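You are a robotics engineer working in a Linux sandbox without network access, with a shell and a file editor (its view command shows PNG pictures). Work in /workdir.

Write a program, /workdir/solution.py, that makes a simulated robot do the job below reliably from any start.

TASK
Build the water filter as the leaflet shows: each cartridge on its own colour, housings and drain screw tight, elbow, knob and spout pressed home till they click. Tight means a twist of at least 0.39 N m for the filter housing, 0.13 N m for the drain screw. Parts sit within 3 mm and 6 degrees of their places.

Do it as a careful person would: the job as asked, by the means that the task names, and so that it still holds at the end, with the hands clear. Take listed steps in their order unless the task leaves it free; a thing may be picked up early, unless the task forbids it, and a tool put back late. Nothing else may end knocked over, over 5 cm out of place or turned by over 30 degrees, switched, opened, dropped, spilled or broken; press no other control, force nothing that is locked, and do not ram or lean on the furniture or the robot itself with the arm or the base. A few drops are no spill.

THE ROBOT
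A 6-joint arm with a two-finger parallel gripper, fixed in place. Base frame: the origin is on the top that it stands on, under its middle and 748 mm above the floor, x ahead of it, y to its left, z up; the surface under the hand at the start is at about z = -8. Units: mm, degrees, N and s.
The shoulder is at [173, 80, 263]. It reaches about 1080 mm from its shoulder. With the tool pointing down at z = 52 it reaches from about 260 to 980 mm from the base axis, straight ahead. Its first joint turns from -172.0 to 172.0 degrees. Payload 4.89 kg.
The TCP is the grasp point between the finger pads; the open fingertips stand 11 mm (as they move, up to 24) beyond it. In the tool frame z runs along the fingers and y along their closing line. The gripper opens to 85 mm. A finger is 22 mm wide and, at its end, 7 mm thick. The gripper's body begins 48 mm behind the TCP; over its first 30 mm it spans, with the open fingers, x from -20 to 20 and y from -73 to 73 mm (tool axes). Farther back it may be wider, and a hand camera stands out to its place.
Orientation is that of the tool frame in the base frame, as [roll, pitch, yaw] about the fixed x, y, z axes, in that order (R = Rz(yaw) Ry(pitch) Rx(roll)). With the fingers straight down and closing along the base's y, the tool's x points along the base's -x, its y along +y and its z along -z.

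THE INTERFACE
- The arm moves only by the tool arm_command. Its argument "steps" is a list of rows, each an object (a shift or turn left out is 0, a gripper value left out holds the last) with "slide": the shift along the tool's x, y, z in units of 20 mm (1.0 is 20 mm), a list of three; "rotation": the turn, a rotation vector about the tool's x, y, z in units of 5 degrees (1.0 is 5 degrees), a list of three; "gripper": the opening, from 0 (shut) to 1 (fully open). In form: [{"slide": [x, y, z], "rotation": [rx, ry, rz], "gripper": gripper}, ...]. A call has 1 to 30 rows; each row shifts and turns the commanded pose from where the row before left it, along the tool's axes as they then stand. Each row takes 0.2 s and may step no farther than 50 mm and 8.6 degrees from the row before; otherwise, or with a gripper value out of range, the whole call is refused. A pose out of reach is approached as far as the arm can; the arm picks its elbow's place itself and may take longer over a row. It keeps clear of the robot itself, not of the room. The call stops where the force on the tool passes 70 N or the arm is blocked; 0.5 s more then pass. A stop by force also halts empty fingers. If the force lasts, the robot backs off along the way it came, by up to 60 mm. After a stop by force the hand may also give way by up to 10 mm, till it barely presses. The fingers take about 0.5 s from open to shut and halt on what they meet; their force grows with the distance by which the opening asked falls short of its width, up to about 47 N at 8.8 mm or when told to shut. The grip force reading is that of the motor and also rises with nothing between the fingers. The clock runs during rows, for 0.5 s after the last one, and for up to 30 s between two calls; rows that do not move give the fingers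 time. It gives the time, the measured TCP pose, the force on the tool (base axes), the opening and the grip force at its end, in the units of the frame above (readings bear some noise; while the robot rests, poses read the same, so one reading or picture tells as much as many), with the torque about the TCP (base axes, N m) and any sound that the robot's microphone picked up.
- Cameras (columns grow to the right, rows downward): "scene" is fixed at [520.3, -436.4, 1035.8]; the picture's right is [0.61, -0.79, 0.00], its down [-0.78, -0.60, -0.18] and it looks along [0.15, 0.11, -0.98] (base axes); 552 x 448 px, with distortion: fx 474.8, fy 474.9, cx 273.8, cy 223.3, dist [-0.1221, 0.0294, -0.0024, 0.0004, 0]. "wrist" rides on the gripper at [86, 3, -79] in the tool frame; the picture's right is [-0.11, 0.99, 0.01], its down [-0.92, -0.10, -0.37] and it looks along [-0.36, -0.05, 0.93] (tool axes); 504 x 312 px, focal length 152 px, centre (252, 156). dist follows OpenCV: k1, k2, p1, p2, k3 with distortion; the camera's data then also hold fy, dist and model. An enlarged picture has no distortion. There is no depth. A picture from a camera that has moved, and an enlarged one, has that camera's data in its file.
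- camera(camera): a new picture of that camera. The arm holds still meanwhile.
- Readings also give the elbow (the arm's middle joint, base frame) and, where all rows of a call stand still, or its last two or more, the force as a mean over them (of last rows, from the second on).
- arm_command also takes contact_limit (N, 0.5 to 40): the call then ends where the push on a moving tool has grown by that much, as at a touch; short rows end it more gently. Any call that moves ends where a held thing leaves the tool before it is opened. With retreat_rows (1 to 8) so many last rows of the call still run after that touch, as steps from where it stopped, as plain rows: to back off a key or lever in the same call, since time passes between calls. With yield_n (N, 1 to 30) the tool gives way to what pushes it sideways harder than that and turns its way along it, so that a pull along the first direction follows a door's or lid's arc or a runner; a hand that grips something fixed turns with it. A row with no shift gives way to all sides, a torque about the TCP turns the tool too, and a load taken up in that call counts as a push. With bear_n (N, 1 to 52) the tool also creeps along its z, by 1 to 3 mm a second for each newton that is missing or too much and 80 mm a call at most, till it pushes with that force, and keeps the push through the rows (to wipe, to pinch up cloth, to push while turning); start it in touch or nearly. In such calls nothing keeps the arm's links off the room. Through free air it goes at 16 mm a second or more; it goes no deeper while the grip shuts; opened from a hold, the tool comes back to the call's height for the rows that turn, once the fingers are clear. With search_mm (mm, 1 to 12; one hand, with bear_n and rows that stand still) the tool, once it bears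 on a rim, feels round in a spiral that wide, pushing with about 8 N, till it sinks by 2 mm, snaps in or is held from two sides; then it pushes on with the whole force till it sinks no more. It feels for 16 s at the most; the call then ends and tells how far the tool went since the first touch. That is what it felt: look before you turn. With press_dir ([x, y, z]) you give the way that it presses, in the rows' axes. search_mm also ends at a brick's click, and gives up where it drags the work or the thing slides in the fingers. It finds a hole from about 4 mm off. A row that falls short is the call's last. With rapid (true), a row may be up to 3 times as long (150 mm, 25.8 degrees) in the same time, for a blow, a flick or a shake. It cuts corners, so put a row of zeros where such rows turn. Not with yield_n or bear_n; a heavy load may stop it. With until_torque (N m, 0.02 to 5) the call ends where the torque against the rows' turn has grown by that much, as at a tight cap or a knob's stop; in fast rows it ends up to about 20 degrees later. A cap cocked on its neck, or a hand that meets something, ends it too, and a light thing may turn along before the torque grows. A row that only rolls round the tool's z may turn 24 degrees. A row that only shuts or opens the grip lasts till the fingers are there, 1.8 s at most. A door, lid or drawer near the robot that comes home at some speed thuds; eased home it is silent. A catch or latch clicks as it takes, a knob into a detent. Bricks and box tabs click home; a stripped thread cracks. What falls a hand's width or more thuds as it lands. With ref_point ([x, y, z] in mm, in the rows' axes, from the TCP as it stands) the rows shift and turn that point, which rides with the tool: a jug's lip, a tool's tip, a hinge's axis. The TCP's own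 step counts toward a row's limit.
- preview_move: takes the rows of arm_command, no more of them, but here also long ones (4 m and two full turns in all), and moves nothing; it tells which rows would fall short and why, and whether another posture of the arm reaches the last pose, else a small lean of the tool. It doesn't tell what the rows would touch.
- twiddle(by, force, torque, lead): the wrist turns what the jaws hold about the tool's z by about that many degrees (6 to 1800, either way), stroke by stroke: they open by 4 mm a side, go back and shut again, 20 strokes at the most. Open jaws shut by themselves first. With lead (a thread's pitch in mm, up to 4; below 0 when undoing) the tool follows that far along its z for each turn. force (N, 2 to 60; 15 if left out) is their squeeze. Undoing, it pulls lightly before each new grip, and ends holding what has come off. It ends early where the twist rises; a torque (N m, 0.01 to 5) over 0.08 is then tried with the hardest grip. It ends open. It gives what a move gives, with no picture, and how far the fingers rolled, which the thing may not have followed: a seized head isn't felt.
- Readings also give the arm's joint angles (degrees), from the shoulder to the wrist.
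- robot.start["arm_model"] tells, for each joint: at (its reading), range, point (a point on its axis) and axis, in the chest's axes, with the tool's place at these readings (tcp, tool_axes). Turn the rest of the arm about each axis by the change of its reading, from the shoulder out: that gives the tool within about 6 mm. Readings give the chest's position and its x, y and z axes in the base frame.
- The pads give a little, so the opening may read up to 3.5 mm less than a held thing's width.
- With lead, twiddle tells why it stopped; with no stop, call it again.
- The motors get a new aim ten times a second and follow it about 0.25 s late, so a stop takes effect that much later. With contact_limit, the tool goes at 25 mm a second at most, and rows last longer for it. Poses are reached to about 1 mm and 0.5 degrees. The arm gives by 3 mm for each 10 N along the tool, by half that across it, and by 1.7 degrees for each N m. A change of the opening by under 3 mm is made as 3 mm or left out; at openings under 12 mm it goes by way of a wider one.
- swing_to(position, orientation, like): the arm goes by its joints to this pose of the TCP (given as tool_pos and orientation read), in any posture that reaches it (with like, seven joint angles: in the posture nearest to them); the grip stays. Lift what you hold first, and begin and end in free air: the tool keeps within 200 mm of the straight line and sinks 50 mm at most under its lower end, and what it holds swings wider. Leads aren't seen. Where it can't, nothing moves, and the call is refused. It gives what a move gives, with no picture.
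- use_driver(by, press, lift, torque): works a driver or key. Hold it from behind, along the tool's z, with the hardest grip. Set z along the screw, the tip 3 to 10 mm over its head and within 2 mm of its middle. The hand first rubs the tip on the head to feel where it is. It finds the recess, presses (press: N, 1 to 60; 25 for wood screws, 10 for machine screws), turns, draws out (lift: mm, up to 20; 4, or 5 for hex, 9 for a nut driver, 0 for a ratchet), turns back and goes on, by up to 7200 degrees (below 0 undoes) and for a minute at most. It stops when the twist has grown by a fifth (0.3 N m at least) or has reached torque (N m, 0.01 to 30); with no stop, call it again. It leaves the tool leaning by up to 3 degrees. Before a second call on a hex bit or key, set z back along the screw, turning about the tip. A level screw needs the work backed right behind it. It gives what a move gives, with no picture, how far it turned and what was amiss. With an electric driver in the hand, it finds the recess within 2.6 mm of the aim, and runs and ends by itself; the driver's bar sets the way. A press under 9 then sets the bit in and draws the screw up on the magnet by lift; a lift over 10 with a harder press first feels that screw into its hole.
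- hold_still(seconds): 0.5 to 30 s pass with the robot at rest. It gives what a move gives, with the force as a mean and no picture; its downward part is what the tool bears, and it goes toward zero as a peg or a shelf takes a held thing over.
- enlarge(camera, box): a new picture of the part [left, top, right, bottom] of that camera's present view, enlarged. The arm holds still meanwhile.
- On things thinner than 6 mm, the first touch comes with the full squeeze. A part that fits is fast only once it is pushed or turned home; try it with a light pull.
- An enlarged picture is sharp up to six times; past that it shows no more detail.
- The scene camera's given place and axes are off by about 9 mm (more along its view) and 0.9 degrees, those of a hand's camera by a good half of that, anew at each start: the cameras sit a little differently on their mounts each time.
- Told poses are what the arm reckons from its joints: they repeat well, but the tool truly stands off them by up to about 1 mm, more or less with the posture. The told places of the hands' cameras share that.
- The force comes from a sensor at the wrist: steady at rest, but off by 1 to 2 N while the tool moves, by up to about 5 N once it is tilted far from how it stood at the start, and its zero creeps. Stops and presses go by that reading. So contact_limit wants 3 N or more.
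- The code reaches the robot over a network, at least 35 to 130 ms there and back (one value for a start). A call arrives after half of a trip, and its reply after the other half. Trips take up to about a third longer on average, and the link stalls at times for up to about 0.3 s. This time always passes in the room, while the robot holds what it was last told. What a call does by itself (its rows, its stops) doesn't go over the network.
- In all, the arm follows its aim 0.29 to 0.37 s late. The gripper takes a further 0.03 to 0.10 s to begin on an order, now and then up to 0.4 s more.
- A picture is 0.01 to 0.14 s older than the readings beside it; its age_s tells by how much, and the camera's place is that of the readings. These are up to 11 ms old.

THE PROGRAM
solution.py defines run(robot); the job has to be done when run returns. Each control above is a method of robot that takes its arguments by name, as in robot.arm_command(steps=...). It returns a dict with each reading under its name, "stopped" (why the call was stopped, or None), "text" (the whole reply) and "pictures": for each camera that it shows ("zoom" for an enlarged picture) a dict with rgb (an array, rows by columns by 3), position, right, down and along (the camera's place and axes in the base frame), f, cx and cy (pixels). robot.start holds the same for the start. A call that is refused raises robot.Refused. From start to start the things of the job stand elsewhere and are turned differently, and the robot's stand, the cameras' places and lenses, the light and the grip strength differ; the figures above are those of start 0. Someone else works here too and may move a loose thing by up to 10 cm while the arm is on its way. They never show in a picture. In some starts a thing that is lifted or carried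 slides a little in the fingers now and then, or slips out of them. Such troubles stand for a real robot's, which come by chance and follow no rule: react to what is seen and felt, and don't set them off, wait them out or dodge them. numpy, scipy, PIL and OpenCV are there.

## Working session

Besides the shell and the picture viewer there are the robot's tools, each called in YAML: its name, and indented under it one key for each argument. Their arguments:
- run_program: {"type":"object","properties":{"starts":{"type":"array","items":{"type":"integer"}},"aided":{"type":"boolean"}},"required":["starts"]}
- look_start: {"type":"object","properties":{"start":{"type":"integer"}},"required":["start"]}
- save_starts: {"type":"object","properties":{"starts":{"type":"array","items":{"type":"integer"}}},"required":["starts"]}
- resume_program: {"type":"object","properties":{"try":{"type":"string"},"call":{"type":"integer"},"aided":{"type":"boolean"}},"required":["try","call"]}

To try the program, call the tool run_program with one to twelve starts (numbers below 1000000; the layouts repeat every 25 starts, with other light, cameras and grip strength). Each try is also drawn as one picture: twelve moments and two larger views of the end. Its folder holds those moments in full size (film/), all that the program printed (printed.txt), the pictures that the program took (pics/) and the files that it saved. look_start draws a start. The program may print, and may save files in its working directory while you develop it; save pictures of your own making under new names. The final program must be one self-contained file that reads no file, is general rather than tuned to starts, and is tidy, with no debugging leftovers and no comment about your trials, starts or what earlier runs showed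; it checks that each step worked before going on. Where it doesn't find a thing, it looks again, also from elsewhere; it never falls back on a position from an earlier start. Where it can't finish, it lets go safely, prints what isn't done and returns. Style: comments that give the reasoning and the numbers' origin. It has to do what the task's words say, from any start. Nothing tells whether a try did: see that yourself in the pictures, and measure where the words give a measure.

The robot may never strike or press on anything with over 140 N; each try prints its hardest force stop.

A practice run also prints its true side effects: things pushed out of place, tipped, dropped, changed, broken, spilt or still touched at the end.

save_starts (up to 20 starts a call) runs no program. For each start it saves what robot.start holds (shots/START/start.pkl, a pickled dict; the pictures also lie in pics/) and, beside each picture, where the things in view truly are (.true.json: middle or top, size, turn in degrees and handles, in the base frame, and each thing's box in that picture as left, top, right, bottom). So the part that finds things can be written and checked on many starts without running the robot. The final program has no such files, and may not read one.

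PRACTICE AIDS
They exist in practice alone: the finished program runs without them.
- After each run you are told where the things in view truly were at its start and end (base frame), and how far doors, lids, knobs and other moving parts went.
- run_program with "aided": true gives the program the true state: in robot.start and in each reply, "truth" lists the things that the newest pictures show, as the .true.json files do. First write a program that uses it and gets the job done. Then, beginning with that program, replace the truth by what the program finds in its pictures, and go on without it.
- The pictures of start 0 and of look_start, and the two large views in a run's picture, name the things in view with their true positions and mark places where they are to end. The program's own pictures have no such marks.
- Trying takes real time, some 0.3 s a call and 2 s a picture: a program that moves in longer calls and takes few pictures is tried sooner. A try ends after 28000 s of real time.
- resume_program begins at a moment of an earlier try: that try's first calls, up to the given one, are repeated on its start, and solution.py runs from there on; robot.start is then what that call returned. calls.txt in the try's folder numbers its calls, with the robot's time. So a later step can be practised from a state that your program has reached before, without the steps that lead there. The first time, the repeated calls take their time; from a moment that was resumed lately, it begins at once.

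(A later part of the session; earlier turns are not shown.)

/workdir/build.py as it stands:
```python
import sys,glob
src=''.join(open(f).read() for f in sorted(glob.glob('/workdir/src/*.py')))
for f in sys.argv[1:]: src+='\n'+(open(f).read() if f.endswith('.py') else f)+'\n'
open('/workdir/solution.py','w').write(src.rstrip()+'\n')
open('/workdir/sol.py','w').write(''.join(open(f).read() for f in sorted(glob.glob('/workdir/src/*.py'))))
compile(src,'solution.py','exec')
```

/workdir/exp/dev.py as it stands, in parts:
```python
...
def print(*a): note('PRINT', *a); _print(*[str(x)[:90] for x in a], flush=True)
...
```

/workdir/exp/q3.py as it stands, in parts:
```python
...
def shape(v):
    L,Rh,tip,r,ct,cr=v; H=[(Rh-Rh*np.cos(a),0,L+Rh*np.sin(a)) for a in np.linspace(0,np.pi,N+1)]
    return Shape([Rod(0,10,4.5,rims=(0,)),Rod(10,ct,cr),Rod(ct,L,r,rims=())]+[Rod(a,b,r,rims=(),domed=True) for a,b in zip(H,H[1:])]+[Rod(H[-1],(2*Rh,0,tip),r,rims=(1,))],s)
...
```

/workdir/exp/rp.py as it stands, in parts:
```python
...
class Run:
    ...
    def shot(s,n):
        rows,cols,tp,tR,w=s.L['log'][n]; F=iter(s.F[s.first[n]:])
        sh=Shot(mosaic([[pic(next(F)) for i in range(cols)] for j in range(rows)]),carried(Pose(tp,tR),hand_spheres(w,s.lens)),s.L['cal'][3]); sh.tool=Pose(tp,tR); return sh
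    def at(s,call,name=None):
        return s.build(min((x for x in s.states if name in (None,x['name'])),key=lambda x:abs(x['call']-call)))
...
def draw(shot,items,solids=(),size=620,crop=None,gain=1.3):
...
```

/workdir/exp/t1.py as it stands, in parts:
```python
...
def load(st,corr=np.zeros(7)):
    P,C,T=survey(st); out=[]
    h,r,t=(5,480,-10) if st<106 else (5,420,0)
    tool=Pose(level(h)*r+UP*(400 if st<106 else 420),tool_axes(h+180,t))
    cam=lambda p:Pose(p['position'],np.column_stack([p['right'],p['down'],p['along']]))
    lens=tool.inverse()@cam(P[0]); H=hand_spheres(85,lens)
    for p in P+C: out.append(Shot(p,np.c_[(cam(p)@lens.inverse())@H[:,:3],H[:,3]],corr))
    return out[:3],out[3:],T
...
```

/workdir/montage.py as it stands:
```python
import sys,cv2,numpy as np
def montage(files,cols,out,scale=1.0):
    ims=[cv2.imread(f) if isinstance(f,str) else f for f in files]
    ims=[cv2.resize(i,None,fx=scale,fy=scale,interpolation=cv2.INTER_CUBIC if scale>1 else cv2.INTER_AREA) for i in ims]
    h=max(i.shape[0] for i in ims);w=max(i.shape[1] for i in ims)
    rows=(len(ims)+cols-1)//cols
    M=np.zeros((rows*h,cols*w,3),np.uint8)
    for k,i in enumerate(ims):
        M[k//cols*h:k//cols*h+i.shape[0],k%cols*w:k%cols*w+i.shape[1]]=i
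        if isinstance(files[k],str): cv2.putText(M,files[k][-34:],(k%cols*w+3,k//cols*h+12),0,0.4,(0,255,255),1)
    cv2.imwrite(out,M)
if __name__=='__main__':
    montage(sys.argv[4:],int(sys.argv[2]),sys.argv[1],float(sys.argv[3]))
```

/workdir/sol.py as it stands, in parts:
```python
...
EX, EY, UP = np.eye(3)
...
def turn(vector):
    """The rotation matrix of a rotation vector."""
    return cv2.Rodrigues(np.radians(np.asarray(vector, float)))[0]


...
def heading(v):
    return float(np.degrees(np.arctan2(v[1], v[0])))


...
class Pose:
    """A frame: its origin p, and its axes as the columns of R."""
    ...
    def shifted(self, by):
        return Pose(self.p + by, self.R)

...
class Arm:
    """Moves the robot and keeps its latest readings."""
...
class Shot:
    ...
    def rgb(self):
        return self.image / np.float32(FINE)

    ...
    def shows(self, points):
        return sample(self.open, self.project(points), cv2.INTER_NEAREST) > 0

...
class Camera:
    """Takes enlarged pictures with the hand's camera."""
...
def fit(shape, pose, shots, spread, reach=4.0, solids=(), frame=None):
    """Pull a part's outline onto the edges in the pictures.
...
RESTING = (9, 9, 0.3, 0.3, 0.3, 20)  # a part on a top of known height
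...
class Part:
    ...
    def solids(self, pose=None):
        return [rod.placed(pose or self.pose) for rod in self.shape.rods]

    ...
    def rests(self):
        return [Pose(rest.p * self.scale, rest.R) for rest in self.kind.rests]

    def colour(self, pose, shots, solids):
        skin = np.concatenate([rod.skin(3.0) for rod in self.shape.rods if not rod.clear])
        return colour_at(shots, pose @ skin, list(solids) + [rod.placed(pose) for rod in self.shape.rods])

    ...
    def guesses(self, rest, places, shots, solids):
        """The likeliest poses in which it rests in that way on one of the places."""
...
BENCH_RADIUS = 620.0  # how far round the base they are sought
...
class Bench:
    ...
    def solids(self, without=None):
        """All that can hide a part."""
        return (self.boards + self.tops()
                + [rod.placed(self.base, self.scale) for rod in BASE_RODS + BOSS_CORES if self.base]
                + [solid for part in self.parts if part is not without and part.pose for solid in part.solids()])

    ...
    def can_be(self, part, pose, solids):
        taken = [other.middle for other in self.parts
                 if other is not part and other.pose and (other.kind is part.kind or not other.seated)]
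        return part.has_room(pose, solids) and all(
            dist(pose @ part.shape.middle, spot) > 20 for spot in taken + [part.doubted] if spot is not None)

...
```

```bash
cd /workdir; df -h /workdir | tail -1; python3 build.py exp/dev.py; grep -h "END cpu" runs/031*/notes.txt; cat runs/031*/notes.txt | grep RESULT | sed 's/.*RESULT //' | awk '{for(i=1;i<=NF;i++) if($i=="dropped"||$i=="plain"){print $(i-1),$i,$(i+1)}}' | sort | uniq -c; grep -n "RESULT.*FAILED" runs/031*/notes.txt | cut -c1-150; sed -n 1,24p runs/031_start229/notes.txt | cut -c1-140; tail -3 runs/031_start229/calls.txt; awk '{print $3,$4}' runs/031_start229/calls.txt | sort | uniq -c | sort -rn | head -5
```

```text
/dev/vda        252G  5.1G   77G   7% /
8254 #54033 END cpu 9702
3161 #3735 END cpu 1247
2325 #2348 END cpu 866
1711 #1724 END cpu 465
1861 #2450 END cpu 1565
2124 #1616 END cpu 3657
2040 #2081 END cpu 474
1893 #1430 END cpu 1529
      1 cartridge dropped FAILED
      7 cartridge dropped OK
      1 cartridge plain FAILED
     15 cartridge plain OK
      1 elbow dropped FAILED
      6 elbow dropped OK
      1 elbow plain FAILED
      2 housing dropped FAILED
     12 housing dropped OK
      1 housing plain FAILED
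      9 housing plain OK
      3 knob dropped FAILED
      5 knob dropped OK
      5 ring dropped FAILED
     10 ring dropped OK
      9 ring plain OK
      6 screw dropped OK
      2 screw plain OK
      3 spout dropped FAILED
      4 spout dropped OK
      1 spout plain OK
      9 tube dropped OK
      1 tube plain FAILED
     14 tube plain OK
runs/031_start229/notes.txt:191:5224 #52541 RESULT core tube plain FAILED 4681s TRUE[-1.2 -2.8  2.4] tilt 0
runs/031_start229/notes.txt:241:6524 #52655 RESULT black cartridge plain FAILED 220s TRUE[-1.4 -1.1  1.9] tilt 0
runs/031_start229/notes.txt:299:6719 #52738 RESULT housing plain FAILED 136s TRUE[-83.9 236.5 -63.2] tilt 90
runs/031_start229/notes.txt:525:7957 #53864 RESULT elbow plain FAILED 390s TRUE[-0.6 -0.7  2.2] tilt 90
runs/031_start230/notes.txt:215:493 #343 RESULT seal ring dropped FAILED 317s TRUE[-0.5 -0.6 -0.9] tilt 23
runs/031_start230/notes.txt:510:1610 #1387 RESULT housing dropped FAILED 230s TRUE[ 0.  -0.4  0.3] tilt 90
runs/031_start230/notes.txt:792:3120 #3718 RESULT knob dropped FAILED 813s TRUE[ 288.1  240.7 -146.9] tilt 90
runs/031_start232/notes.txt:63:439 #362 RESULT seal ring dropped FAILED 352s TRUE[-38.7 -27.7  -5.8] tilt 72
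runs/031_start232/notes.txt:542:2288 #2322 RESULT knob dropped FAILED 679s TRUE[-0.6 -1.4 -0.1] tilt 90
runs/031_start233/notes.txt:177:387 #393 RESULT seal ring dropped FAILED 224s TRUE[-0.3  0.1  0.2] tilt 22
runs/031_start233/notes.txt:512:1556 #1648 RESULT knob dropped FAILED 216s TRUE[-0.   0.4  0.5] tilt 51
runs/031_start235/notes.txt:149:306 #344 RESULT seal ring dropped FAILED 236s TRUE[ 0.6  0.2 -0.7] tilt 23
runs/031_start235/notes.txt:495:1477 #2230 RESULT elbow dropped FAILED 418s TRUE[-2.2  2.2  2.7] tilt 90
runs/031_start235/notes.txt:584:1850 #2449 RESULT spout dropped FAILED 286s 
runs/031_start238/notes.txt:374:1109 #767 RESULT housing dropped FAILED 396s TRUE[ 0.4 -0.4 -0.3] tilt 90
runs/031_start238/notes.txt:615:2118 #1615 RESULT spout dropped FAILED 630s 
runs/031_start242/notes.txt:221:473 #321 RESULT seal ring dropped FAILED 252s TRUE[ 0.7 -0.  -0.4] tilt 23
runs/031_start249/notes.txt:265:821 #682 RESULT white cartridge dropped FAILED 212s TRUE[ 0.1  0.1 -0.7] tilt 90
runs/031_start249/notes.txt:529:1889 #1429 RESULT spout dropped FAILED 374s 
33 #64   candidate core tube 0.54 [ 750.4 -579.    50.6] 0.999999707957571
33 #64   candidate core tube 0.49 [ 803.1 -529.1   50.5] 0.9999997887095765
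33 #64   candidate core tube 0.47 [ 855.7 -478.6   50.6] 0.9999996628427086
33 #64   candidate spout 0.53 [ 906.6 -399.3   70.6] 0.9976515770986002
33 #64   candidate seal ring 0.78 [ 472.3 -327.5    6.8] 0.999999632872019
33 #64   candidate seal ring 0.76 [ 611.8 -452.5    7. ] 0.9999994069991001
33 #64   candidate seal ring 0.75 [ 542.5 -395.1    6.8] 0.9999999815648534
33 #64   candidate orange cartridge 0.85 [ 780.6 -234.9   38.6] 0.9999980512483724
33 #64   candidate black cartridge 0.88 [ 501.4 -492.1   38.9] 0.9999961262789586
33 #64   candidate white cartridge 0.71 [ 661.  -153.6   39. ] 0.9999992666629373
33 #64   candidate housing 0.50 [ 339.2 -396.1   21.5] 0.002651883794697077
33 #64   candidate housing 0.46 [514.   40.8  21.4] -0.0002256239928891964
33 #64   candidate knob 0.60 [ 651.3 -656.9    7.2] 0.9999999917850816
33 #64   candidate drain screw 0.68 [ 704.4 -442.     4.3] 0.9999999006419334
33 #64   candidate elbow 0.44 [ 924.7 -504.3   -0.6] 0.00018029739170535126
33 #64   candidate housing 0.27 [ 649.8 -258.2   76.4] 0.9809687084299082
68 #68   rival 0.19 0.32 [-6.8  4.3  3.3]
68 #68   match housing 2 0.32 [-11.   15.6  -1. ] 9.0 TRUE[-125.8  281.6  -53.4] tilt 90
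68 #68   candidate housing 0.24 [ 611.5 -405.7   43.1] 0.6656984501923164
72 #73   rival 0.16 0.23 [-1.6 -3.6 -1.3]
72 #73   match housing 2 0.23 [-2.6 -8.9  4. ] 7.2 TRUE[-270.9   17.6  -25.1] tilt 90
72 #73   candidate housing 0.24 [ 531.3 -204.6   71.5] -0.7095690762168726
78 #78   rival 0.09 0.20 [ 18.5  12.5 -11.8]
78 #78   match housing 2 0.20 [16.5  5.9 -6. ] 8.4 TRUE[-34.8 237.6 -43.5] tilt 90
54033 8253.7 s arm_command
54034 8253.8 s camera
54035 8253.8 s camera
  52504 s preview_move
    870 s enlarge
    659 s arm_command
      2 s camera
```

```bash
cd /workdir; sed -n 24,60p runs/031_start229/notes.txt | cut -c1-140; sed -n 150,300p runs/031_start229/notes.txt | grep -v "sits\|guide\|base 0\|in hand\|over \|down \|proud\|weight" | cut -c1-140
```

```text
78 #78   match housing 2 0.20 [16.5  5.9 -6. ] 8.4 TRUE[-34.8 237.6 -43.5] tilt 90
85 #82   match elbow 2 0.70 [ 0.   0.3 -1.2] 2.7 TRUE[-0.7 -0.1  2.8] tilt 90
85 #82 PART 0 seal ring 76.0
85 #82   plan az 120 tilt 0 -> az 135 tilt 0 cost 6 11 [ 708.6 -329.6   41.5]
100 #85   match seal ring 1 0.96 [-0.3  0.3  0.4] 0.1 TRUE[-1.2 -1.2  1.9] tilt 0
109 #89   gripped 6.0 6.0 [ 0.1 -0.3  0. ] 47.9
109 #90   match seal ring 1 0.91 [0.4 0.3 0.1] 0.4 TRUE[-1.6 -1.4  1.8] tilt 0
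110 #91   weight 0.8 0.09
110 #91 DROP at row 3 of 16
113 #93 PRINT seal ring: it has slipped out of the jaws
123 #100   rival 0.12 0.18 [-8.8 -2.9  3.1]
123 #100     tried 0.18 0.25 [-10.3  -5.8  -4.2] 32.331218695688534 True
123 #100   propped 0.18 0.25 [-10.3  -5.8  -4.2]
123 #100   match seal ring 2 0.25 [-19.6  -5.3  -4.6] 32.7 TRUE[ -14.8   -4.  -121.1] tilt 0
133 #109   candidate seal ring 0.76 [ 538.3 -396.7    7. ] 0.9999992533707966
138 #113     tried 0.95 0.95 [-0. -0. -0.] 0.5283963463516334 True
138 #113   match seal ring 2 0.95 [-0.  -0.2  0.5] 0.4 TRUE[-1.3 -1.1  1.6] tilt 0
138 #113   sits [ -63.5 -171.9  -36.7] lean 0.5 yaw 0.0
138 #113   plan az 120 tilt 0 -> az 135 tilt -1 cost 3 8 [ 708.6 -329.6   41.5]
147 #115   match seal ring 1 0.96 [0.1 0.3 0.2] 0.1 TRUE[-1.4 -1.3  1.4] tilt 0
156 #119   gripped 5.5 6.0 [ 0.  -0.3  0.6] 47.9
156 #120   match seal ring 1 0.93 [ 0.  -0.2 -0.1] 0.2 TRUE[-0.4 -1.   1.5] tilt 0
157 #121   weight 0.2 0.12
161 #123   in hand 0.83 0.82 aside 0.3 [-0.4  0.2  0.1] [ 0.1 -0.1  0.1] TRUE[-0.4 -1.   1.6] tilt 0 TRUE[-0.8 -0.9  1.7] tilt 0
161 #124   base 0.82 [-0.1 -0.  -0. ] 0.03 [ 629.  -282.2   -8.5]
161 #125   guide 0.89 [-0.5  0.3  0. ]
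164 #128   over [0.6 0.3 1.9] 0.8
165 #129   down [ 0.9  0.1 -1.7] [ 0.7 -1.   0.2] stopped in row 3: the force on the tool 
169 #132     tried 0.91 0.89 [ 0.1  0.9 -3.5] 8.9906795775328 False
169 #132   match seal ring 1 0.91 [-0.1  0.3 -0.3] 2.7 TRUE[-1.  -0.9  1.3] tilt 0
169 #132   sits [ -0.2   0.  -19.4] lean 2.7 yaw 0.0
169 #132   sits [ -0.2   0.  -19.4] lean 2.7 yaw 0.0
169 #132   proud -0.3
169 #132 RESULT seal ring dropped OK 84s TRUE[-1.  -0.9  1.3] tilt 0
169 #132 PART 1 seal ring 0.0
169 #132   plan az 135 tilt 0 -> az 135 tilt 0 cost 5 11 [ 649.  -263.5   41.5]
176 #134   match seal ring 1 0.96 [0.3 0.5 0.2] 0.1 TRUE[-1.1 -2.   1.8] tilt 0
543 #375   match core tube 1 0.63 [0.2 0.1 0.2] 0.2 TRUE[-0.6 -2.3  1.2] tilt 0
543 #375 RESULT core tube plain OK 32s TRUE[-0.4 -2.2  1.3] tilt 0
543 #375 PART 4 core tube 0.0
543 #11281 PRINT core tube: no way to grip it
1795 #11286   match core tube 2 0.64 [-0.3 -0.4  0.1] 0.1 TRUE[-1.1 -2.2  1.3] tilt 0
1795 #21654 PRINT core tube: no way to grip it
3004 #21659     tried 0.59 0.60 [-0.  0.  0.] 0.20568733196065558 True
3004 #21659   match core tube 2 0.59 [ 0.4  0.1 -0.8] 0.2 TRUE[-1.5 -2.3  2.1] tilt 0
3004 #31955 PRINT core tube: no way to grip it
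4104 #31966   candidate core tube 0.24 [ 854.5 -502.9   50.4] 0.8720680444347099
4139 #31970   rival 0.13 0.53 [-3.5 13.2 -2.2]
4139 #31970     tried 0.53 0.48 [-14.4  15.9  -0.6] 16.381806412865604 True
4139 #31970   match core tube 2 0.53 [-3.9  6.1  2.9] 9.1 TRUE[ 3.3 16.8 -1.3] tilt 0
4139 #31970   candidate core tube 0.23 [ 793.6 -557.1   16.3] 9.66486163305902e-06
4145 #31974   rival 0.17 0.26 [15.1 -8.  -2.8]
4145 #31974   match core tube 2 0.26 [13.4 -8.6 -6.1] 0.2 TRUE[-58.  -15.4  41.8] tilt 0
4145 #31974   candidate core tube 0.22 [ 703.9 -411.5   57.3] 0.6564786016077138
4149 #31978   rival 0.20 0.30 [ 8.5  6.4 -1.1]
4149 #31978   match core tube 2 0.30 [10.1  0.1 -6.3] 10.5 TRUE[-6.1 80.4 28. ] tilt 0
4149 #31978   candidate core tube 0.22 [ 697.1 -419.9   35.9] 0.763195422322309
4154 #31982   match core tube 2 0.29 [-0.2 -0.6 -1.1] 1.4 TRUE[11.1 89.5 44.2] tilt 0
4170 #32022   candidate core tube 0.33 [ 936.2 -514.8   11.6] -0.2386142751962972
4209 #32027   rival 0.22 0.36 [12.7  3.7 -8.5]
4209 #32027   match core tube 2 0.36 [ 8.7  4.5 -1.9] 7.4 TRUE[-90.9  30.3  42.3] tilt 0
4209 #32027   candidate core tube 0.31 [1153.6 -206.   -19.9] 0.09817984654160038
4209 #32027 PRINT core tube: no place to look from
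4217 #32032   match core tube 2 0.74 [-0.6  0.1  0. ] 0.4 TRUE[-0.9 -2.4  2.1] tilt 0
4217 #41809 PRINT core tube: no way to grip it
5224 #41814   match core tube 2 0.73 [ 0.3  0.3 -0.3] 0.2 TRUE[-1.2 -2.8  2.4] tilt 0
5224 #52541 PRINT core tube: no way to grip it
5224 #52541 RESULT core tube plain FAILED 4681s TRUE[-1.2 -2.8  2.4] tilt 0
5224 #52541 PART 5 core tube -76.0
5224 #52541   plan az 135 tilt -10 -> az 150 tilt -10 cost 1 3 [ 590.6 -197.4   22.4]
6252 #52543   match core tube 1 0.69 [-0.2  1.5  0.1] 0.0 TRUE[-0.7 -2.5  1.3] tilt 0
6258 #52547   gripped 14.0 14.2 [-0.3  1.  -1. ] 50.1
6258 #52548   match core tube 1 0.57 [0.5 0.8 0.1] 0.3 TRUE[-0.2 -3.3  1.3] tilt 0
6275 #52561   match core tube 1 0.66 [-0.3  0.1  1.1] 0.2 TRUE[-0.2 -1.6  0.2] tilt 0
6275 #52561 RESULT core tube plain OK 1051s TRUE[-0.5 -1.5  1.3] tilt 0
6275 #52561 PART 6 orange cartridge 76.0
6275 #52561   plan az 148 tilt 0 -> az 135 tilt 0 cost 1 2 [ 708.5 -329.5   35.8]
6280 #52563   match orange cartridge 1 0.89 [-0.7  0.5  0.3] 0.1 TRUE[ 0.1 -1.6  1.1] tilt 0
6286 #52567   gripped 42.8 41.9 [-0.8  1.3 -0.9] 50.1
6286 #52568   match orange cartridge 1 0.92 [-0.2  0.6  0.2] 0.1 TRUE[ 0.3 -2.1  0.9] tilt 0
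6305 #52582   match orange cartridge 1 0.80 [-0.7  0.7  0.6] 0.4 TRUE[-0.6 -2.4  0.2] tilt 0
6305 #52582 RESULT orange cartridge plain OK 30s TRUE[-1.3 -1.7  0.8] tilt 0
6305 #52582 PART 7 black cartridge 0.0
6305 #52582 PRINT black cartridge: no way to grip it
6341 #52587   match black cartridge 2 0.63 [-0.1 -0.4 -0.6] 0.3 TRUE[-1.3 -0.5  1.7] tilt 0
6341 #52587 PRINT black cartridge: no way to grip it
6376 #52592   match black cartridge 2 0.69 [ 0.   0.2 -0.2] 0.4 TRUE[-1.3 -0.7  1.9] tilt 0
6376 #52592 PRINT black cartridge: no way to grip it
6414 #52601   candidate black cartridge 0.23 [ 537.2 -472.8   -3.6] -0.011473335697969671
6436 #52605   match black cartridge 2 0.17 [ 1.   1.1 -0.2] 1.3 TRUE[-38.2 -21.3  43.8] tilt 0
6452 #52645 PRINT black cartridge: it is nowhere to be seen
6490 #52650   match black cartridge 2 0.69 [-0.2  0.2  0.1] 0.2 TRUE[-1.1 -0.9  1.8] tilt 0
6490 #52650 PRINT black cartridge: no way to grip it
6524 #52655   match black cartridge 2 0.72 [ 0.3  0.3 -0.1] 1.0 TRUE[-1.4 -1.1  1.9] tilt 0
6524 #52655 PRINT black cartridge: no way to grip it
6524 #52655 RESULT black cartridge plain FAILED 220s TRUE[-1.4 -1.1  1.9] tilt 0
6524 #52655 PART 8 white cartridge -76.0
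6524 #52655   plan az 150 tilt 0 -> az 150 tilt 0 cost 1 2 [ 590.4 -197.7   35.8]
6558 #52657   match white cartridge 1 0.81 [-0.5  0.6  0.2] 0.3 TRUE[-0.5 -2.   0.8] tilt 0
6564 #52661   gripped 42.8 41.9 [-0.5  1.2 -1.2] 49.2
6564 #52662   match white cartridge 1 0.84 [ 0.1 -0.1  0.4] 0.2 TRUE[-0.6 -1.9  0.4] tilt 1
6583 #52677   match white cartridge 1 0.77 [-1.2  0.7  1.8] 0.6 TRUE[-0.1 -2.  -1. ] tilt 0
6583 #52677 RESULT white cartridge plain OK 58s TRUE[-1.3 -1.3  0.8] tilt 0
6583 #52685 PART 9 housing 76.0
6583 #52685   plan az 166 tilt -10 -> az 135 tilt 1 cost 2 5 [ 708.2 -329.6   37.2]
6590 #52687   match housing 1 0.15 [0.1 0.8 0.1] 1.3 TRUE[-301.2 -137.2  -62.5] tilt 90
6590 #52687 PRINT housing: it is not where it was
6597 #52693   rival 0.34 0.41 [ 1.1 -0.9  2. ]
6597 #52693     tried 0.41 0.48 [ 0.8  0.3 -8.1] 5.834881429595685 True
6597 #52693   match housing 2 0.41 [ 5.4 -1.5 -0.9] 5.7 TRUE[-306.5 -135.   -61.5] tilt 90
6597 #52693   plan az 154 tilt 0 -> az 135 tilt 6 cost 1 5 [ 708.2 -329.6   37.2]
6608 #52695   match housing 1 0.20 [-0.6  1.3  0. ] 0.1 TRUE[-305.9 -136.3  -61.6] tilt 90
6608 #52695 PRINT housing: it is not where it was
6613 #52700   rival 0.25 0.44 [ 0.3 -1.   3.1]
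6613 #52700     tried 0.44 0.44 [ 0.1  0.1 -0.4] 10.528816742588674 True
6613 #52700   match housing 2 0.44 [-3.5  3.4 -3.3] 4.8 TRUE[-303.  -138.4  -58.2] tilt 90
6613 #52700   plan az 147 tilt -10 -> az 135 tilt 1 cost 1 5 [ 708.2 -329.6   37.2]
6621 #52702   match housing 1 0.19 [-0.4  0.   0.1] 0.4 TRUE[-302.6 -138.4  -58.3] tilt 90
6621 #52702 PRINT housing: it is not where it was
6631 #52711   candidate housing 0.29 [ 596.4 -197.4   86.3] 0.999998623226255
6665 #52715   rival 0.29 0.45 [-5.  -1.4 -1.2]
6665 #52715     tried 0.45 0.45 [0.1 0.3 0. ] 6.517463807655272 True
6665 #52715   match housing 2 0.45 [-11.4  -4.7   0.6] 6.4 TRUE[-72.1 241.1 -64.9] tilt 90
6665 #52715   plan az 210 tilt 0 -> az 135 tilt 6 cost 2 6 [ 708.2 -329.6   37.2]
6676 #52717   match housing 1 0.41 [ 0.3  0.9 -0.2] 0.6 TRUE[-72.3 240.2 -64.8] tilt 90
6682 #52721   gripped 0.0 38.6 [-0.8  1.9 -1.2] 39.1
6683 #52722 PRINT housing: the jaws missed it
6692 #52729   rival 0.26 0.41 [-1.3 -2.2 -0.1]
6692 #52729     tried 0.41 0.53 [ 1.5  2.9 -4.6] 6.911067913247917 True
6692 #52729   match housing 2 0.41 [-1.2 -4.4 -2.8] 2.8 TRUE[-71.1 244.6 -61.9] tilt 90
6692 #52729   plan az 47 tilt 10 -> az 135 tilt 3 cost 3 6 [ 708.2 -329.6   37.2]
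6704 #52731   match housing 1 0.07 [ 0.1 -0.4 -0. ] 0.9 TRUE[-71.2 245.  -61.9] tilt 90
6704 #52731 PRINT housing: it is not where it was
6709 #52736   rival 0.26 0.44 [0.8 1.3 1.5]
6709 #52736     tried 0.44 0.49 [ 0.5  0.7 -0.7] 5.115495064158869 True
6709 #52736   match housing 2 0.44 [12.8  8.1  1.2] 11.3 TRUE[-83.9 236.5 -63.2] tilt 90
6709 #52736   plan az 178 tilt 0 -> az 135 tilt -5 cost 2 5 [ 708.2 -329.6   37.2]
6719 #52738   match housing 1 0.17 [ 0.5 -1.7 -0. ] 1.0 TRUE[-84.4 238.3 -63.2] tilt 90
6719 #52738 PRINT housing: it is not where it was
6719 #52738 RESULT housing plain FAILED 136s TRUE[-83.9 236.5 -63.2] tilt 90
6719 #52746 PART 10 housing 0.0
```

View /workdir/runs/031_start229/film.png

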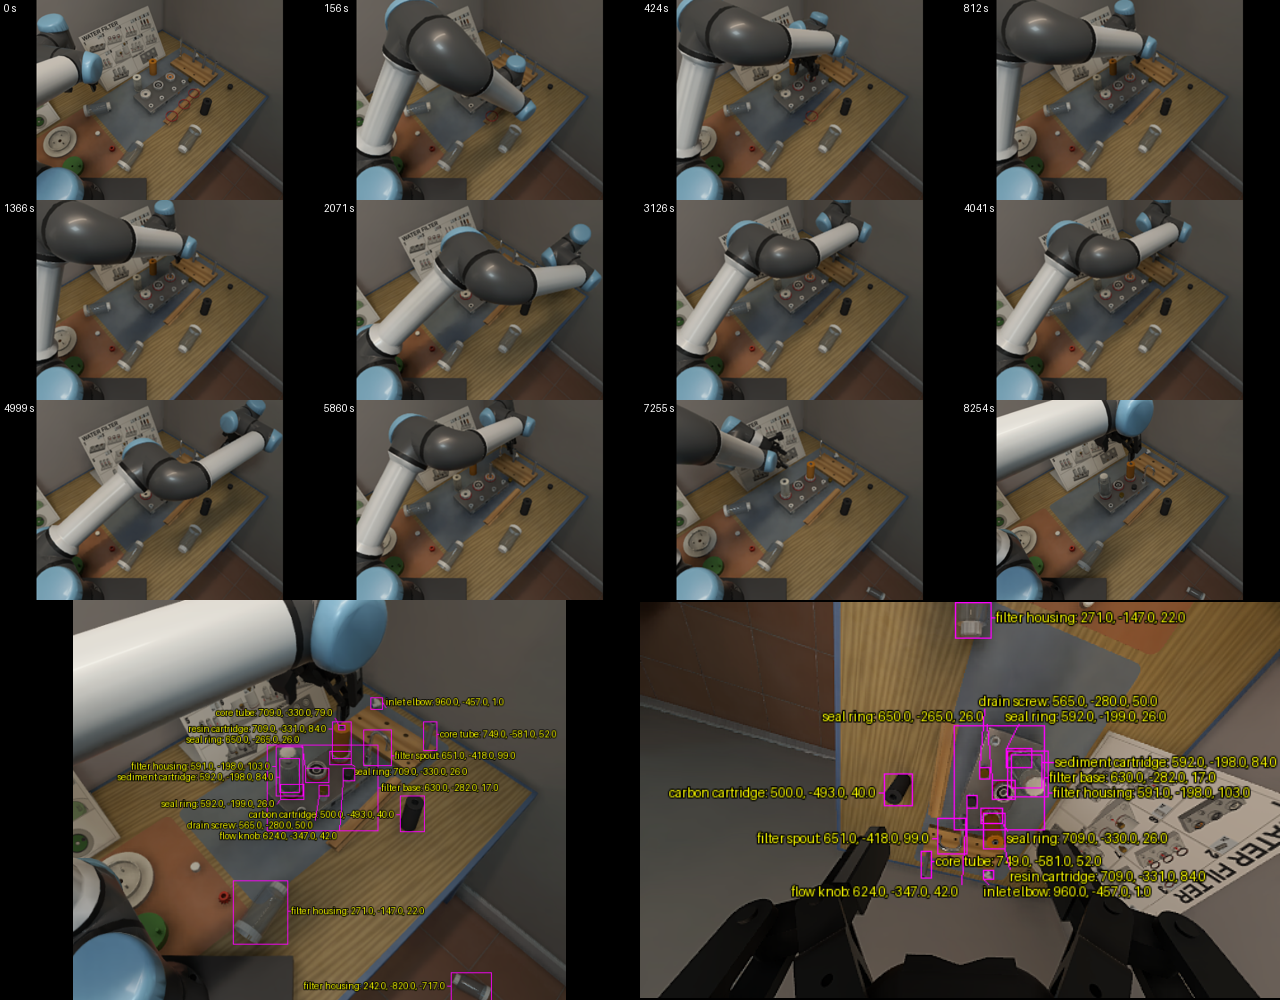

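```bash
cd /workdir && export OMP_NUM_THREADS=1 OPENBLAS_NUM_THREADS=1 && sed -n 112,137p runs/031_start229/notes.txt | cut -c1-140; cat > tmp/a.py <<'EOF'
import sys; sys.path+=['exp']
from rp import *
R=Run('031_start229'); f,args,x=R.at(82,'install'); b=f.bench
S=[R.shot(k) for k in range(5)]; part=[p for p in b.parts if p.pose is None][0]; so=b.solids(part)
ims=[]
for yaw in (-32,148):
    pose=Pose((0,0,b.table),turn(UP*yaw))@part.rests()[1]; pose=pose.shifted((np.array([272,-146,0])-pose@part.shape.middle)*(1,1,0))
    p,s=fit(part.shape,pose,S,RESTING,4,so); print(yaw,s,p@part.shape.middle,part.colour(p,S,so)/b.white*100,[bool(sh.shows(p@part.shape.middle)) for sh in S], b.can_be(part,p,so),['%.2f'%fit(part.shape,p,[sh],RESTING,4,so)[1] for sh in S])
    for sh in S:
        if sh.shows(p@part.shape.skin).any(): ims.append(draw(sh,[(part.shape,p)],so,size=420,crop=p@(1.5*part.shape.skin)))
montage(ims,3,'tmp/m1.png')
places=b.places(b.centre,BENCH_RADIUS)
for g in part.guesses(part.rests()[1],places,S,so): print(g@part.shape.middle,heading(g.z))
EOF
rm -f tmp/m1.png; python3 tmp/a.py
```

```text
419 #283   over [0.3 0.  1.3] 0.7
420 #284   down [ 0.4 -0.1 -2.8] [-0.7  0.1  3. ] False
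424 #287     tried 0.84 0.86 [-0.  -0.   0.5] 24.552997653937762 False
424 #287   match seal ring 1 0.84 [-0.3 -0.4  0.1] 0.1 TRUE[-0.4 -1.   0.8] tilt 180
424 #288   base 0.82 [-0.1 -0.  -0. ] 0.05 [ 629.  -282.    -8.5]
428 #292     tried 0.91 0.88 [-0.2  0.   2. ] 8.152767914417849 True
428 #292   match seal ring 2 0.91 [-0.2 -0.6  0.3] 5.3 TRUE[-0.3 -0.8  0.7] tilt 180
428 #292   sits [  0.4  -0.7 -18.8] lean 5.3 yaw 0.0
428 #292   proud 0.3
428 #292 RESULT seal ring dropped OK 259s TRUE[-0.3 -0.8  0.7] tilt 180
428 #292 PART 2 seal ring -76.0
428 #292   plan az 135 tilt 0 -> az 150 tilt 0 cost 6 11 [ 590.5 -197.7   41.5]
435 #294   match seal ring 1 0.95 [0.4 0.5 0.4] 0.2 TRUE[-1.7 -1.   1.7] tilt 0
444 #298   gripped 6.0 6.0 [ 0.2 -0.2  0.1] 48.8
444 #299   match seal ring 1 0.91 [1.5 0.8 0.3] 0.8 TRUE[-1.3 -0.7  1.4] tilt 1
445 #300   weight 0.6 0.07
449 #302   in hand 0.80 0.80 aside 0.4 [ 0.8 -0.1 -0.4] [-0.2  0.5 -0.1] TRUE[-1.2 -1.4  1.8] tilt 0 TRUE[-0.5 -1.7  1.3] tilt 0
449 #303   base 0.68 [ 0.1  0.4 -0. ] 0.00 [ 629.1 -281.6   -8.5]
449 #304   guide 0.64 [-0.2 -0.1  0. ]
452 #307   over [-0.4 -0.1  1.1] 0.5
453 #308   down [-0.3 -0.3 -1.7] [ 0.1 -0.7  0.7] stopped in row 3: the force on the tool 
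456 #311     tried 0.92 0.81 [0.1 0.  1.4] 23.3522546669547 False
456 #311   match seal ring 1 0.92 [-0.1 -0.7  0.2] 2.7 TRUE[-0.4 -1.8  0.8] tilt 0
456 #311   sits [  0.5  -0.6 -18.9] lean 2.7 yaw 0.0
456 #311   sits [  0.5  -0.6 -18.9] lean 2.7 yaw 0.0
456 #311   proud 0.2
-32 0.38307356928714936 [ 271.6 -145.7   21.4] [71.7 70.5 69.1] [False, True, False, False, True] True ['0.28', '0.32', '0.00', '0.00', '0.47']
148 0.22740163345656408 [ 271.4 -145.6   21.4] [63.8 57.6 47.4] [False, True, False, False, True] True ['0.25', '0.29', '0.00', '0.00', '0.32']
[ 338.1 -395.5   21.5] 144.59308821784748
[ 618.  -214.7   52.4] 133.47054297032076
[ 624.  -226.1   52.4] 137.17805805282967
[354.1 186.   21.5] 14.83006033003564
[ 700.9 -142.6   21.5] 25.95260557756237
[ 681.1 -115.3   21.5] 55.61272623763364
[ 601.6 -422.2   21.5] -22.616127491689234
[ 924.8 -417.7   39.3] -122.71903471942976
[ 305.7 -114.5   21.5] -70.81382356430507
[646.1 -94.3  21.5] 55.61272623763364
```

View /workdir/tmp/m1.png

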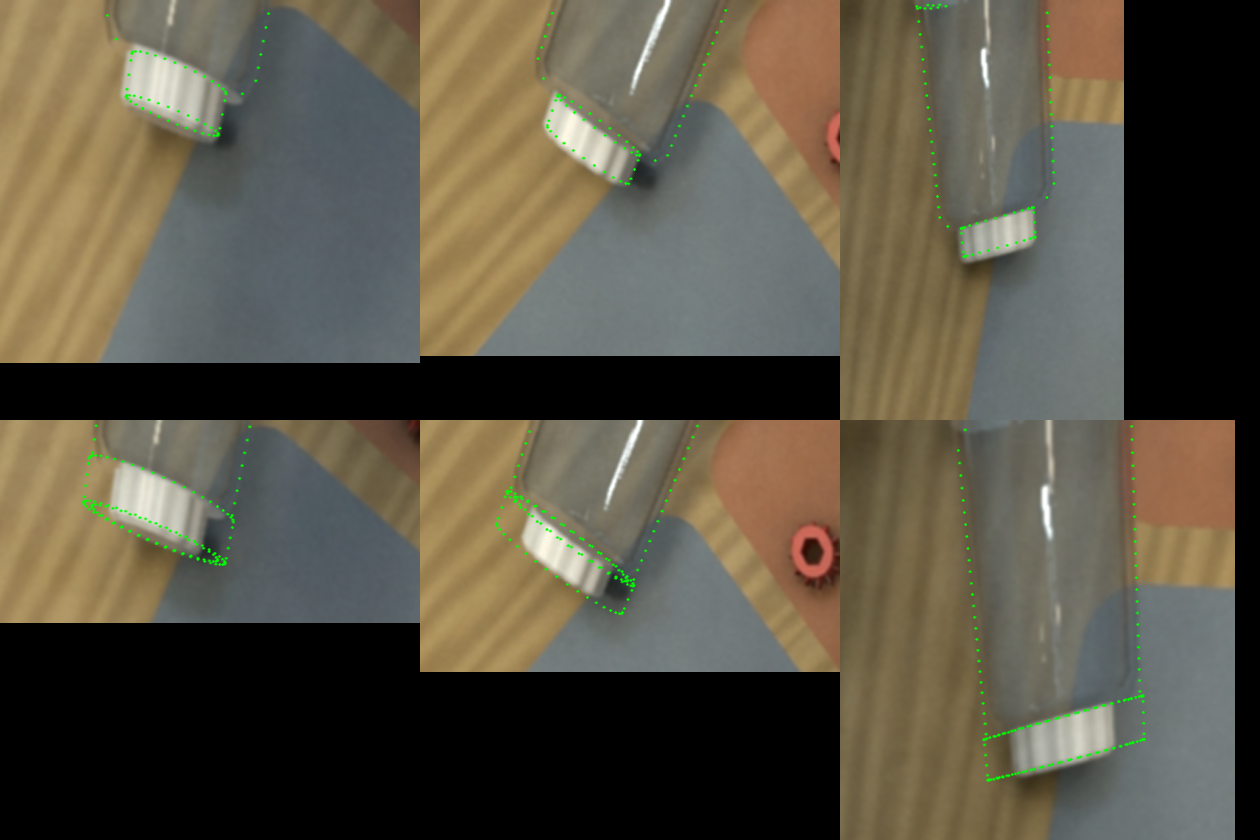

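```bash
cd /workdir && export OMP_NUM_THREADS=1 OPENBLAS_NUM_THREADS=1 && cat > tmp/a.py <<'EOF'
import sys; sys.path+=['exp']
from rp import *
L=[]
for d in sorted(glob.glob('runs/0[23]*/log.pkl')):
    R=Run(d.split('/')[1]); L.append(np.r_[R.lens.p,np.degrees(np.arcsin(R.lens.z[:2])),np.degrees(np.arcsin(R.lens.x[0])),json.load(open(R.F[0].replace('.png','.json').replace('.jpg','.json')))['f']/3 if 0 else 0]); 
    if R.st==229: print(L[-1])
for d in glob.glob('shots/*/start.pkl'):
    s=pickle.load(open(d,'rb')); a=Arm(types.SimpleNamespace(start=s)); c=Camera(a); L.append(np.r_[c.lens.p,np.degrees(np.arcsin(c.lens.z[:2])),np.degrees(np.arcsin(c.lens.x[0])),c.picture['f']])
L=np.array(L); print(np.percentile(L,[0,10,50,90,100],axis=0)); print(sorted(L[:,-1])[-30:])
R=Run('031_start229'); S=[R.shot(k) for k in range(5)]
montage([cv2.resize(np.clip(s.rgb[...,::-1]*1.2,0,255).astype('u1'),None,fx=.4,fy=.4,interpolation=cv2.INTER_AREA) for s in S],2,'tmp/m1.png')
EOF
rm -f tmp/m1.png; python3 tmp/a.py
```

```text
[ 76.6   1.5 -77.7 -30.3  -1.2  -0.1   0. ]
[[ 73.6  -6.3 -81.  -30.3  -4.   -6.7   0. ]
 [ 75.9  -5.3 -80.2 -29.2  -2.9  -4.9   0. ]
 [ 78.5  -0.2 -77.4 -25.8  -0.5   0.5   0. ]
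 [ 83.4   4.7 -74.5 -21.4   3.    4.  172.2]
 [ 85.1   6.2 -68.9 -20.6   3.9   6.  175.9]]
[np.float64(145.2), np.float64(149.3), np.float64(151.4), np.float64(152.3), np.float64(154.0), np.float64(154.2), np.float64(154.7), np.float64(156.2), np.float64(157.3), np.float64(157.4), np.float64(159.8), np.float64(160.3), np.float64(160.9), np.float64(163.3), np.float64(163.9), np.float64(165.5), np.float64(165.7), np.float64(166.1), np.float64(166.5), np.float64(166.8), np.float64(168.7), np.float64(169.8), np.float64(171.9), np.float64(172.2), np.float64(172.9), np.float64(173.4), np.float64(173.9), np.float64(174.0), np.float64(175.2), np.float64(175.9)]
```

View /workdir/tmp/m1.png

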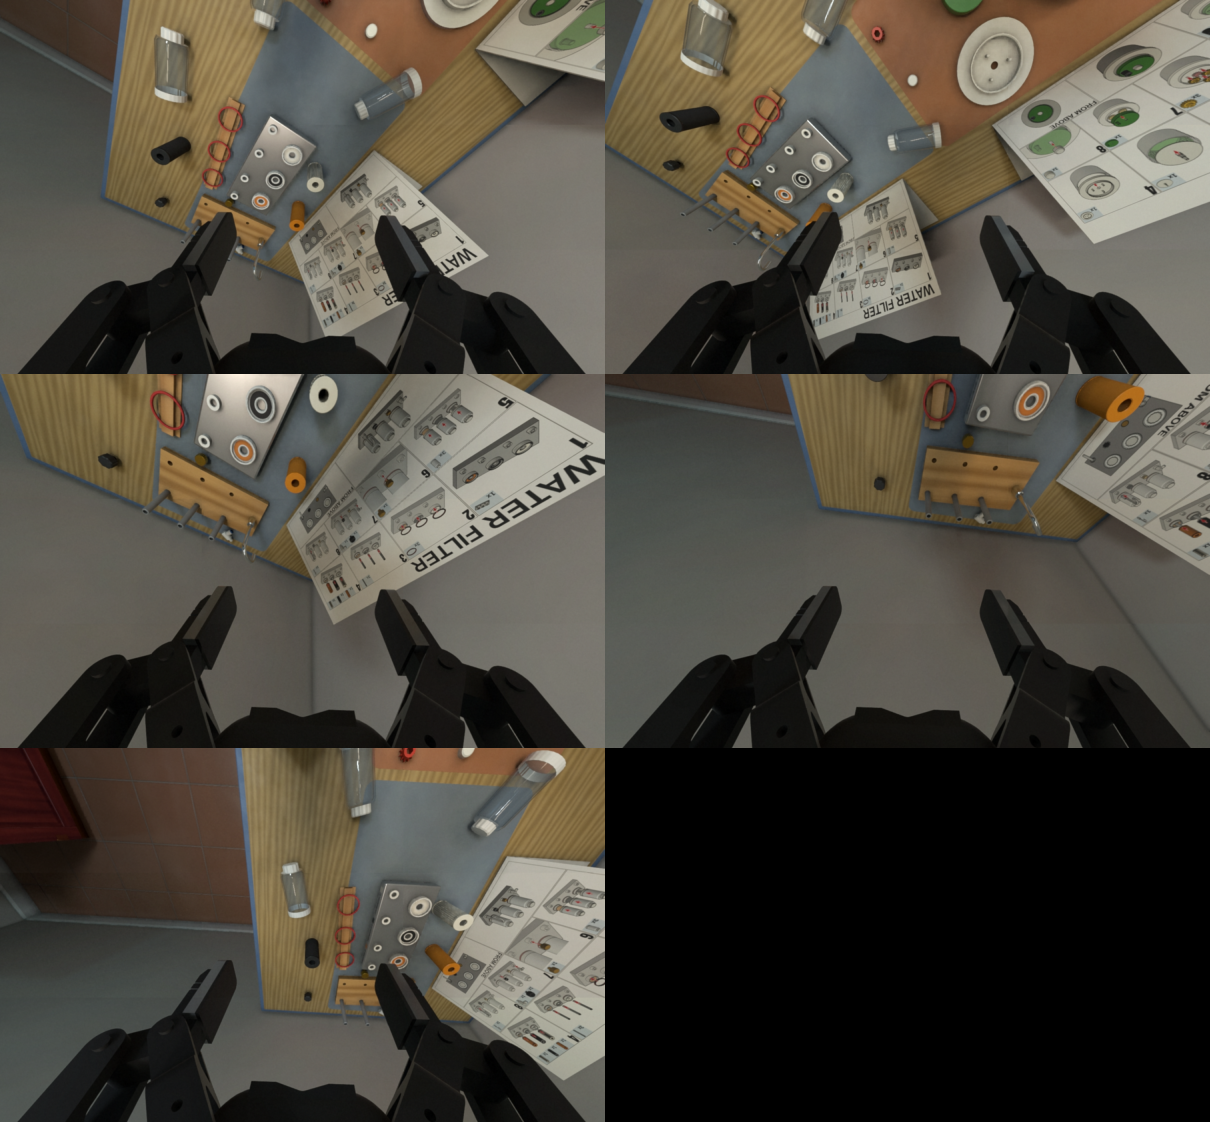

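```bash
cd /workdir && cat > exp/show.sh <<'EOF'
#!/bin/bash
# show.sh RUN PARTNUMBER : the notes of one part, short
awk -v p="PART $2 " 'index($0,p){f=1} f{print} f&&/RESULT/{exit} f&&/PART/&&!index($0,p){exit}' runs/$1/notes.txt | grep -v "${3:-sits\|guide\|base 0\|proud\|weight\|rival\|tried\|propped}" | sed 's/  */ /g; s/\(0\.[0-9][0-9]\)[0-9]\{6,\}/\1/; s/stopped in row.*//' | cut -c1-135
EOF
chmod +x exp/show.sh; exp/show.sh 031_start229 13 | head -60
```

```text
7567 #53384 PART 13 elbow -100.0
7567 #53442 plan az 11 tilt 40 -> az 120 tilt -50 cost 19 53 [ 518.6 -225.2 25.9]
7567 #53442 PRINT elbow: no free way there
7579 #53447 match elbow 2 0.71 [ 0.1 -0.5 0. ] 0.9 TRUE[-0.7 0.5 2.7] tilt 90
7579 #53517 plan az 10 tilt 40 -> az 120 tilt -49 cost 19 53 [ 518.6 -225.2 25.9]
7579 #53517 PRINT elbow: no free way there
7588 #53522 match elbow 2 0.76 [ 0.2 -0.2 -0.8] 0.3 TRUE[-0.9 0.6 3.5] tilt 90
7588 #53592 plan az 11 tilt 40 -> az 120 tilt -49 cost 19 53 [ 518.6 -225.2 25.9]
7588 #53592 PRINT elbow: no free way there
7601 #53599 candidate elbow 0.25 [ 883.2 -395.4 21.8] 0.97
7632 #53603 match elbow 2 0.31 [0.5 0.3 0.2] 4.2 TRUE[ 40.3 -108.8 -21. ] tilt 90
7632 #53603 candidate elbow 0.24 [ 823. -609.6 0.1] -0.00
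7641 #53607 match elbow 2 0.12 [ 4.5 -1.8 -5.8] 5.1 TRUE[ 96.5 107.4 6.7] tilt 90
7641 #53607 candidate elbow 0.23 [ 889.8 -517.2 32.4] -0.89
7648 #53611 match elbow 2 0.10 [1.8 0.5 0.8] 1.0 TRUE[ 32.4 12.8 -32.3] tilt 90
7664 #53651 candidate elbow 0.37 [ 320.5 -174.8 7.1] -0.00
7700 #53655 match elbow 2 0.24 [-0.2 -1.4 1.5] 3.4 TRUE[ 603.7 -327.8 -7.6] tilt 90
7700 #53655 candidate elbow 0.34 [ 626.2 -200.9 31. ] 6.438729684937533e-05
7707 #53659 match elbow 2 0.27 [0.2 2.7 1.2] 6.1 TRUE[ 297.6 -305.8 -31.2] tilt 90
7707 #53659 candidate elbow 0.29 [ 885.8 -394.7 21.3] 0.99
7714 #53663 match elbow 2 0.34 [-1.8 0.3 -1.4] 4.8 TRUE[ 40. -109.7 -18.9] tilt 90
7714 #53663 candidate elbow 0.28 [ 317.6 -177.5 29.5] -0.84
7723 #53668 match elbow 2 0.26 [ 2.5 -0. -0. ] 4.8 TRUE[ 604. -326.5 -28.4] tilt 90
7723 #53668 candidate elbow 0.28 [ 248.4 -502.9 1.2] 0.91
7730 #53674 match elbow 2 0.17 [10.8 2.6 -1.6] 5.1 TRUE[664.8 -3.7 1.4] tilt 90
7730 #53674 candidate elbow 0.26 [ 650. -258.6 38.1] 2.862777713796167e-05
7736 #53678 match elbow 2 0.25 [-0.1 -0.2 0.7] 11.5 TRUE[ 274.1 -245.1 -37.8] tilt 90
7736 #53678 PRINT elbow: it is nowhere to be seen
7743 #53683 match elbow 2 0.72 [-0.6 -0. 0.2] 0.9 TRUE[-0.4 0.7 3.3] tilt 90
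7743 #53740 plan az 11 tilt 40 -> az 120 tilt -50 cost 19 53 [ 518.6 -225.2 25.9]
7761 #53742 tight [ 914.8 -506.1 122.7]
7761 #53743 match elbow 1 0.70 [-0.2 -0.3 -0. ] 0.1 TRUE[-0.2 0.9 3.3] tilt 90
7770 #53747 gripped 0.0 33.1 [-1.9 3.2 -2.9] 40.2
7771 #53748 PRINT elbow: the jaws missed it
7782 #53752 tight [ 866.9 -519.8 194.9]
7786 #53756 match elbow 2 0.01 [ 0.1 -0.9 1.4] 5.6 TRUE[35.7 48.8 1.9] tilt 90
7795 #53764 candidate elbow 0.46 [ 960.3 -456.2 -0.6] 0.00
7802 #53768 match elbow 2 0.73 [ 0.2 -0.5 -0.1] 1.2 TRUE[-0.4 -0.3 1.7] tilt 90
7802 #53768 PRINT elbow: no way to grip it
7809 #53773 match elbow 2 0.78 [ 0.1 -0.1 -0.4] 0.2 TRUE[-0.6 -0.2 2.1] tilt 90
7809 #53773 PRINT elbow: no way to grip it
7816 #53778 match elbow 2 0.79 [-0.1 0.1 -0. ] 0.1 TRUE[-0.5 -0.4 2.1] tilt 90
7816 #53778 PRINT elbow: no way to grip it
7868 #53828 candidate elbow 0.41 [ 630.2 -205.9 38.1] -1.7782632027711197e-05
7906 #53832 match elbow 2 0.21 [1.2 0.3 1.3] 2.7 TRUE[ 328.5 -251.4 -38.4] tilt 90
7906 #53832 candidate elbow 0.40 [ 319.1 -174.6 19. ] -0.33
7912 #53838 match elbow 2 0.28 [ 1.1 -0.3 -1.2] 5.8 TRUE[ 639.8 -282.1 -16.8] tilt 90
7912 #53838 candidate elbow 0.32 [ 655.6 -252.1 38.7] 0.34
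7920 #53842 match elbow 2 0.22 [0.5 0.8 0.4] 3.5 TRUE[ 303.9 -205.8 -38.1] tilt 90
7920 #53842 candidate elbow 0.28 [ 823.3 -625.2 -11.8] 0.65
7927 #53846 match elbow 2 0.21 [ 3.1 -14.6 1.7] 11.5 TRUE[133.6 182.8 11.2] tilt 90
7927 #53846 candidate elbow 0.27 [ 248.9 -501.1 2.2] 0.66
7936 #53850 match elbow 2 0.14 [ 1.1 -15.1 -2.2] 12.0 TRUE[710. 59.2 1. ] tilt 90
7936 #53850 candidate elbow 0.26 [ 983.8 -468. -7.1] -0.83
7943 #53854 match elbow 2 0.32 [ 1. 2.2 -1.4] 9.3 TRUE[-24.8 8.8 9.5] tilt 90
7943 #53854 PRINT elbow: it is nowhere to be seen
7949 #53859 match elbow 2 0.69 [0.1 0.4 0.1] 0.5 TRUE[-0.6 -0.8 2. ] tilt 90
7949 #53859 PRINT elbow: no way to grip it
7957 #53864 match elbow 2 0.70 [-0. -0.1 -0.2] 0.3 TRUE[-0.6 -0.7 2.2] tilt 90
7957 #53864 PRINT elbow: no way to grip it
```

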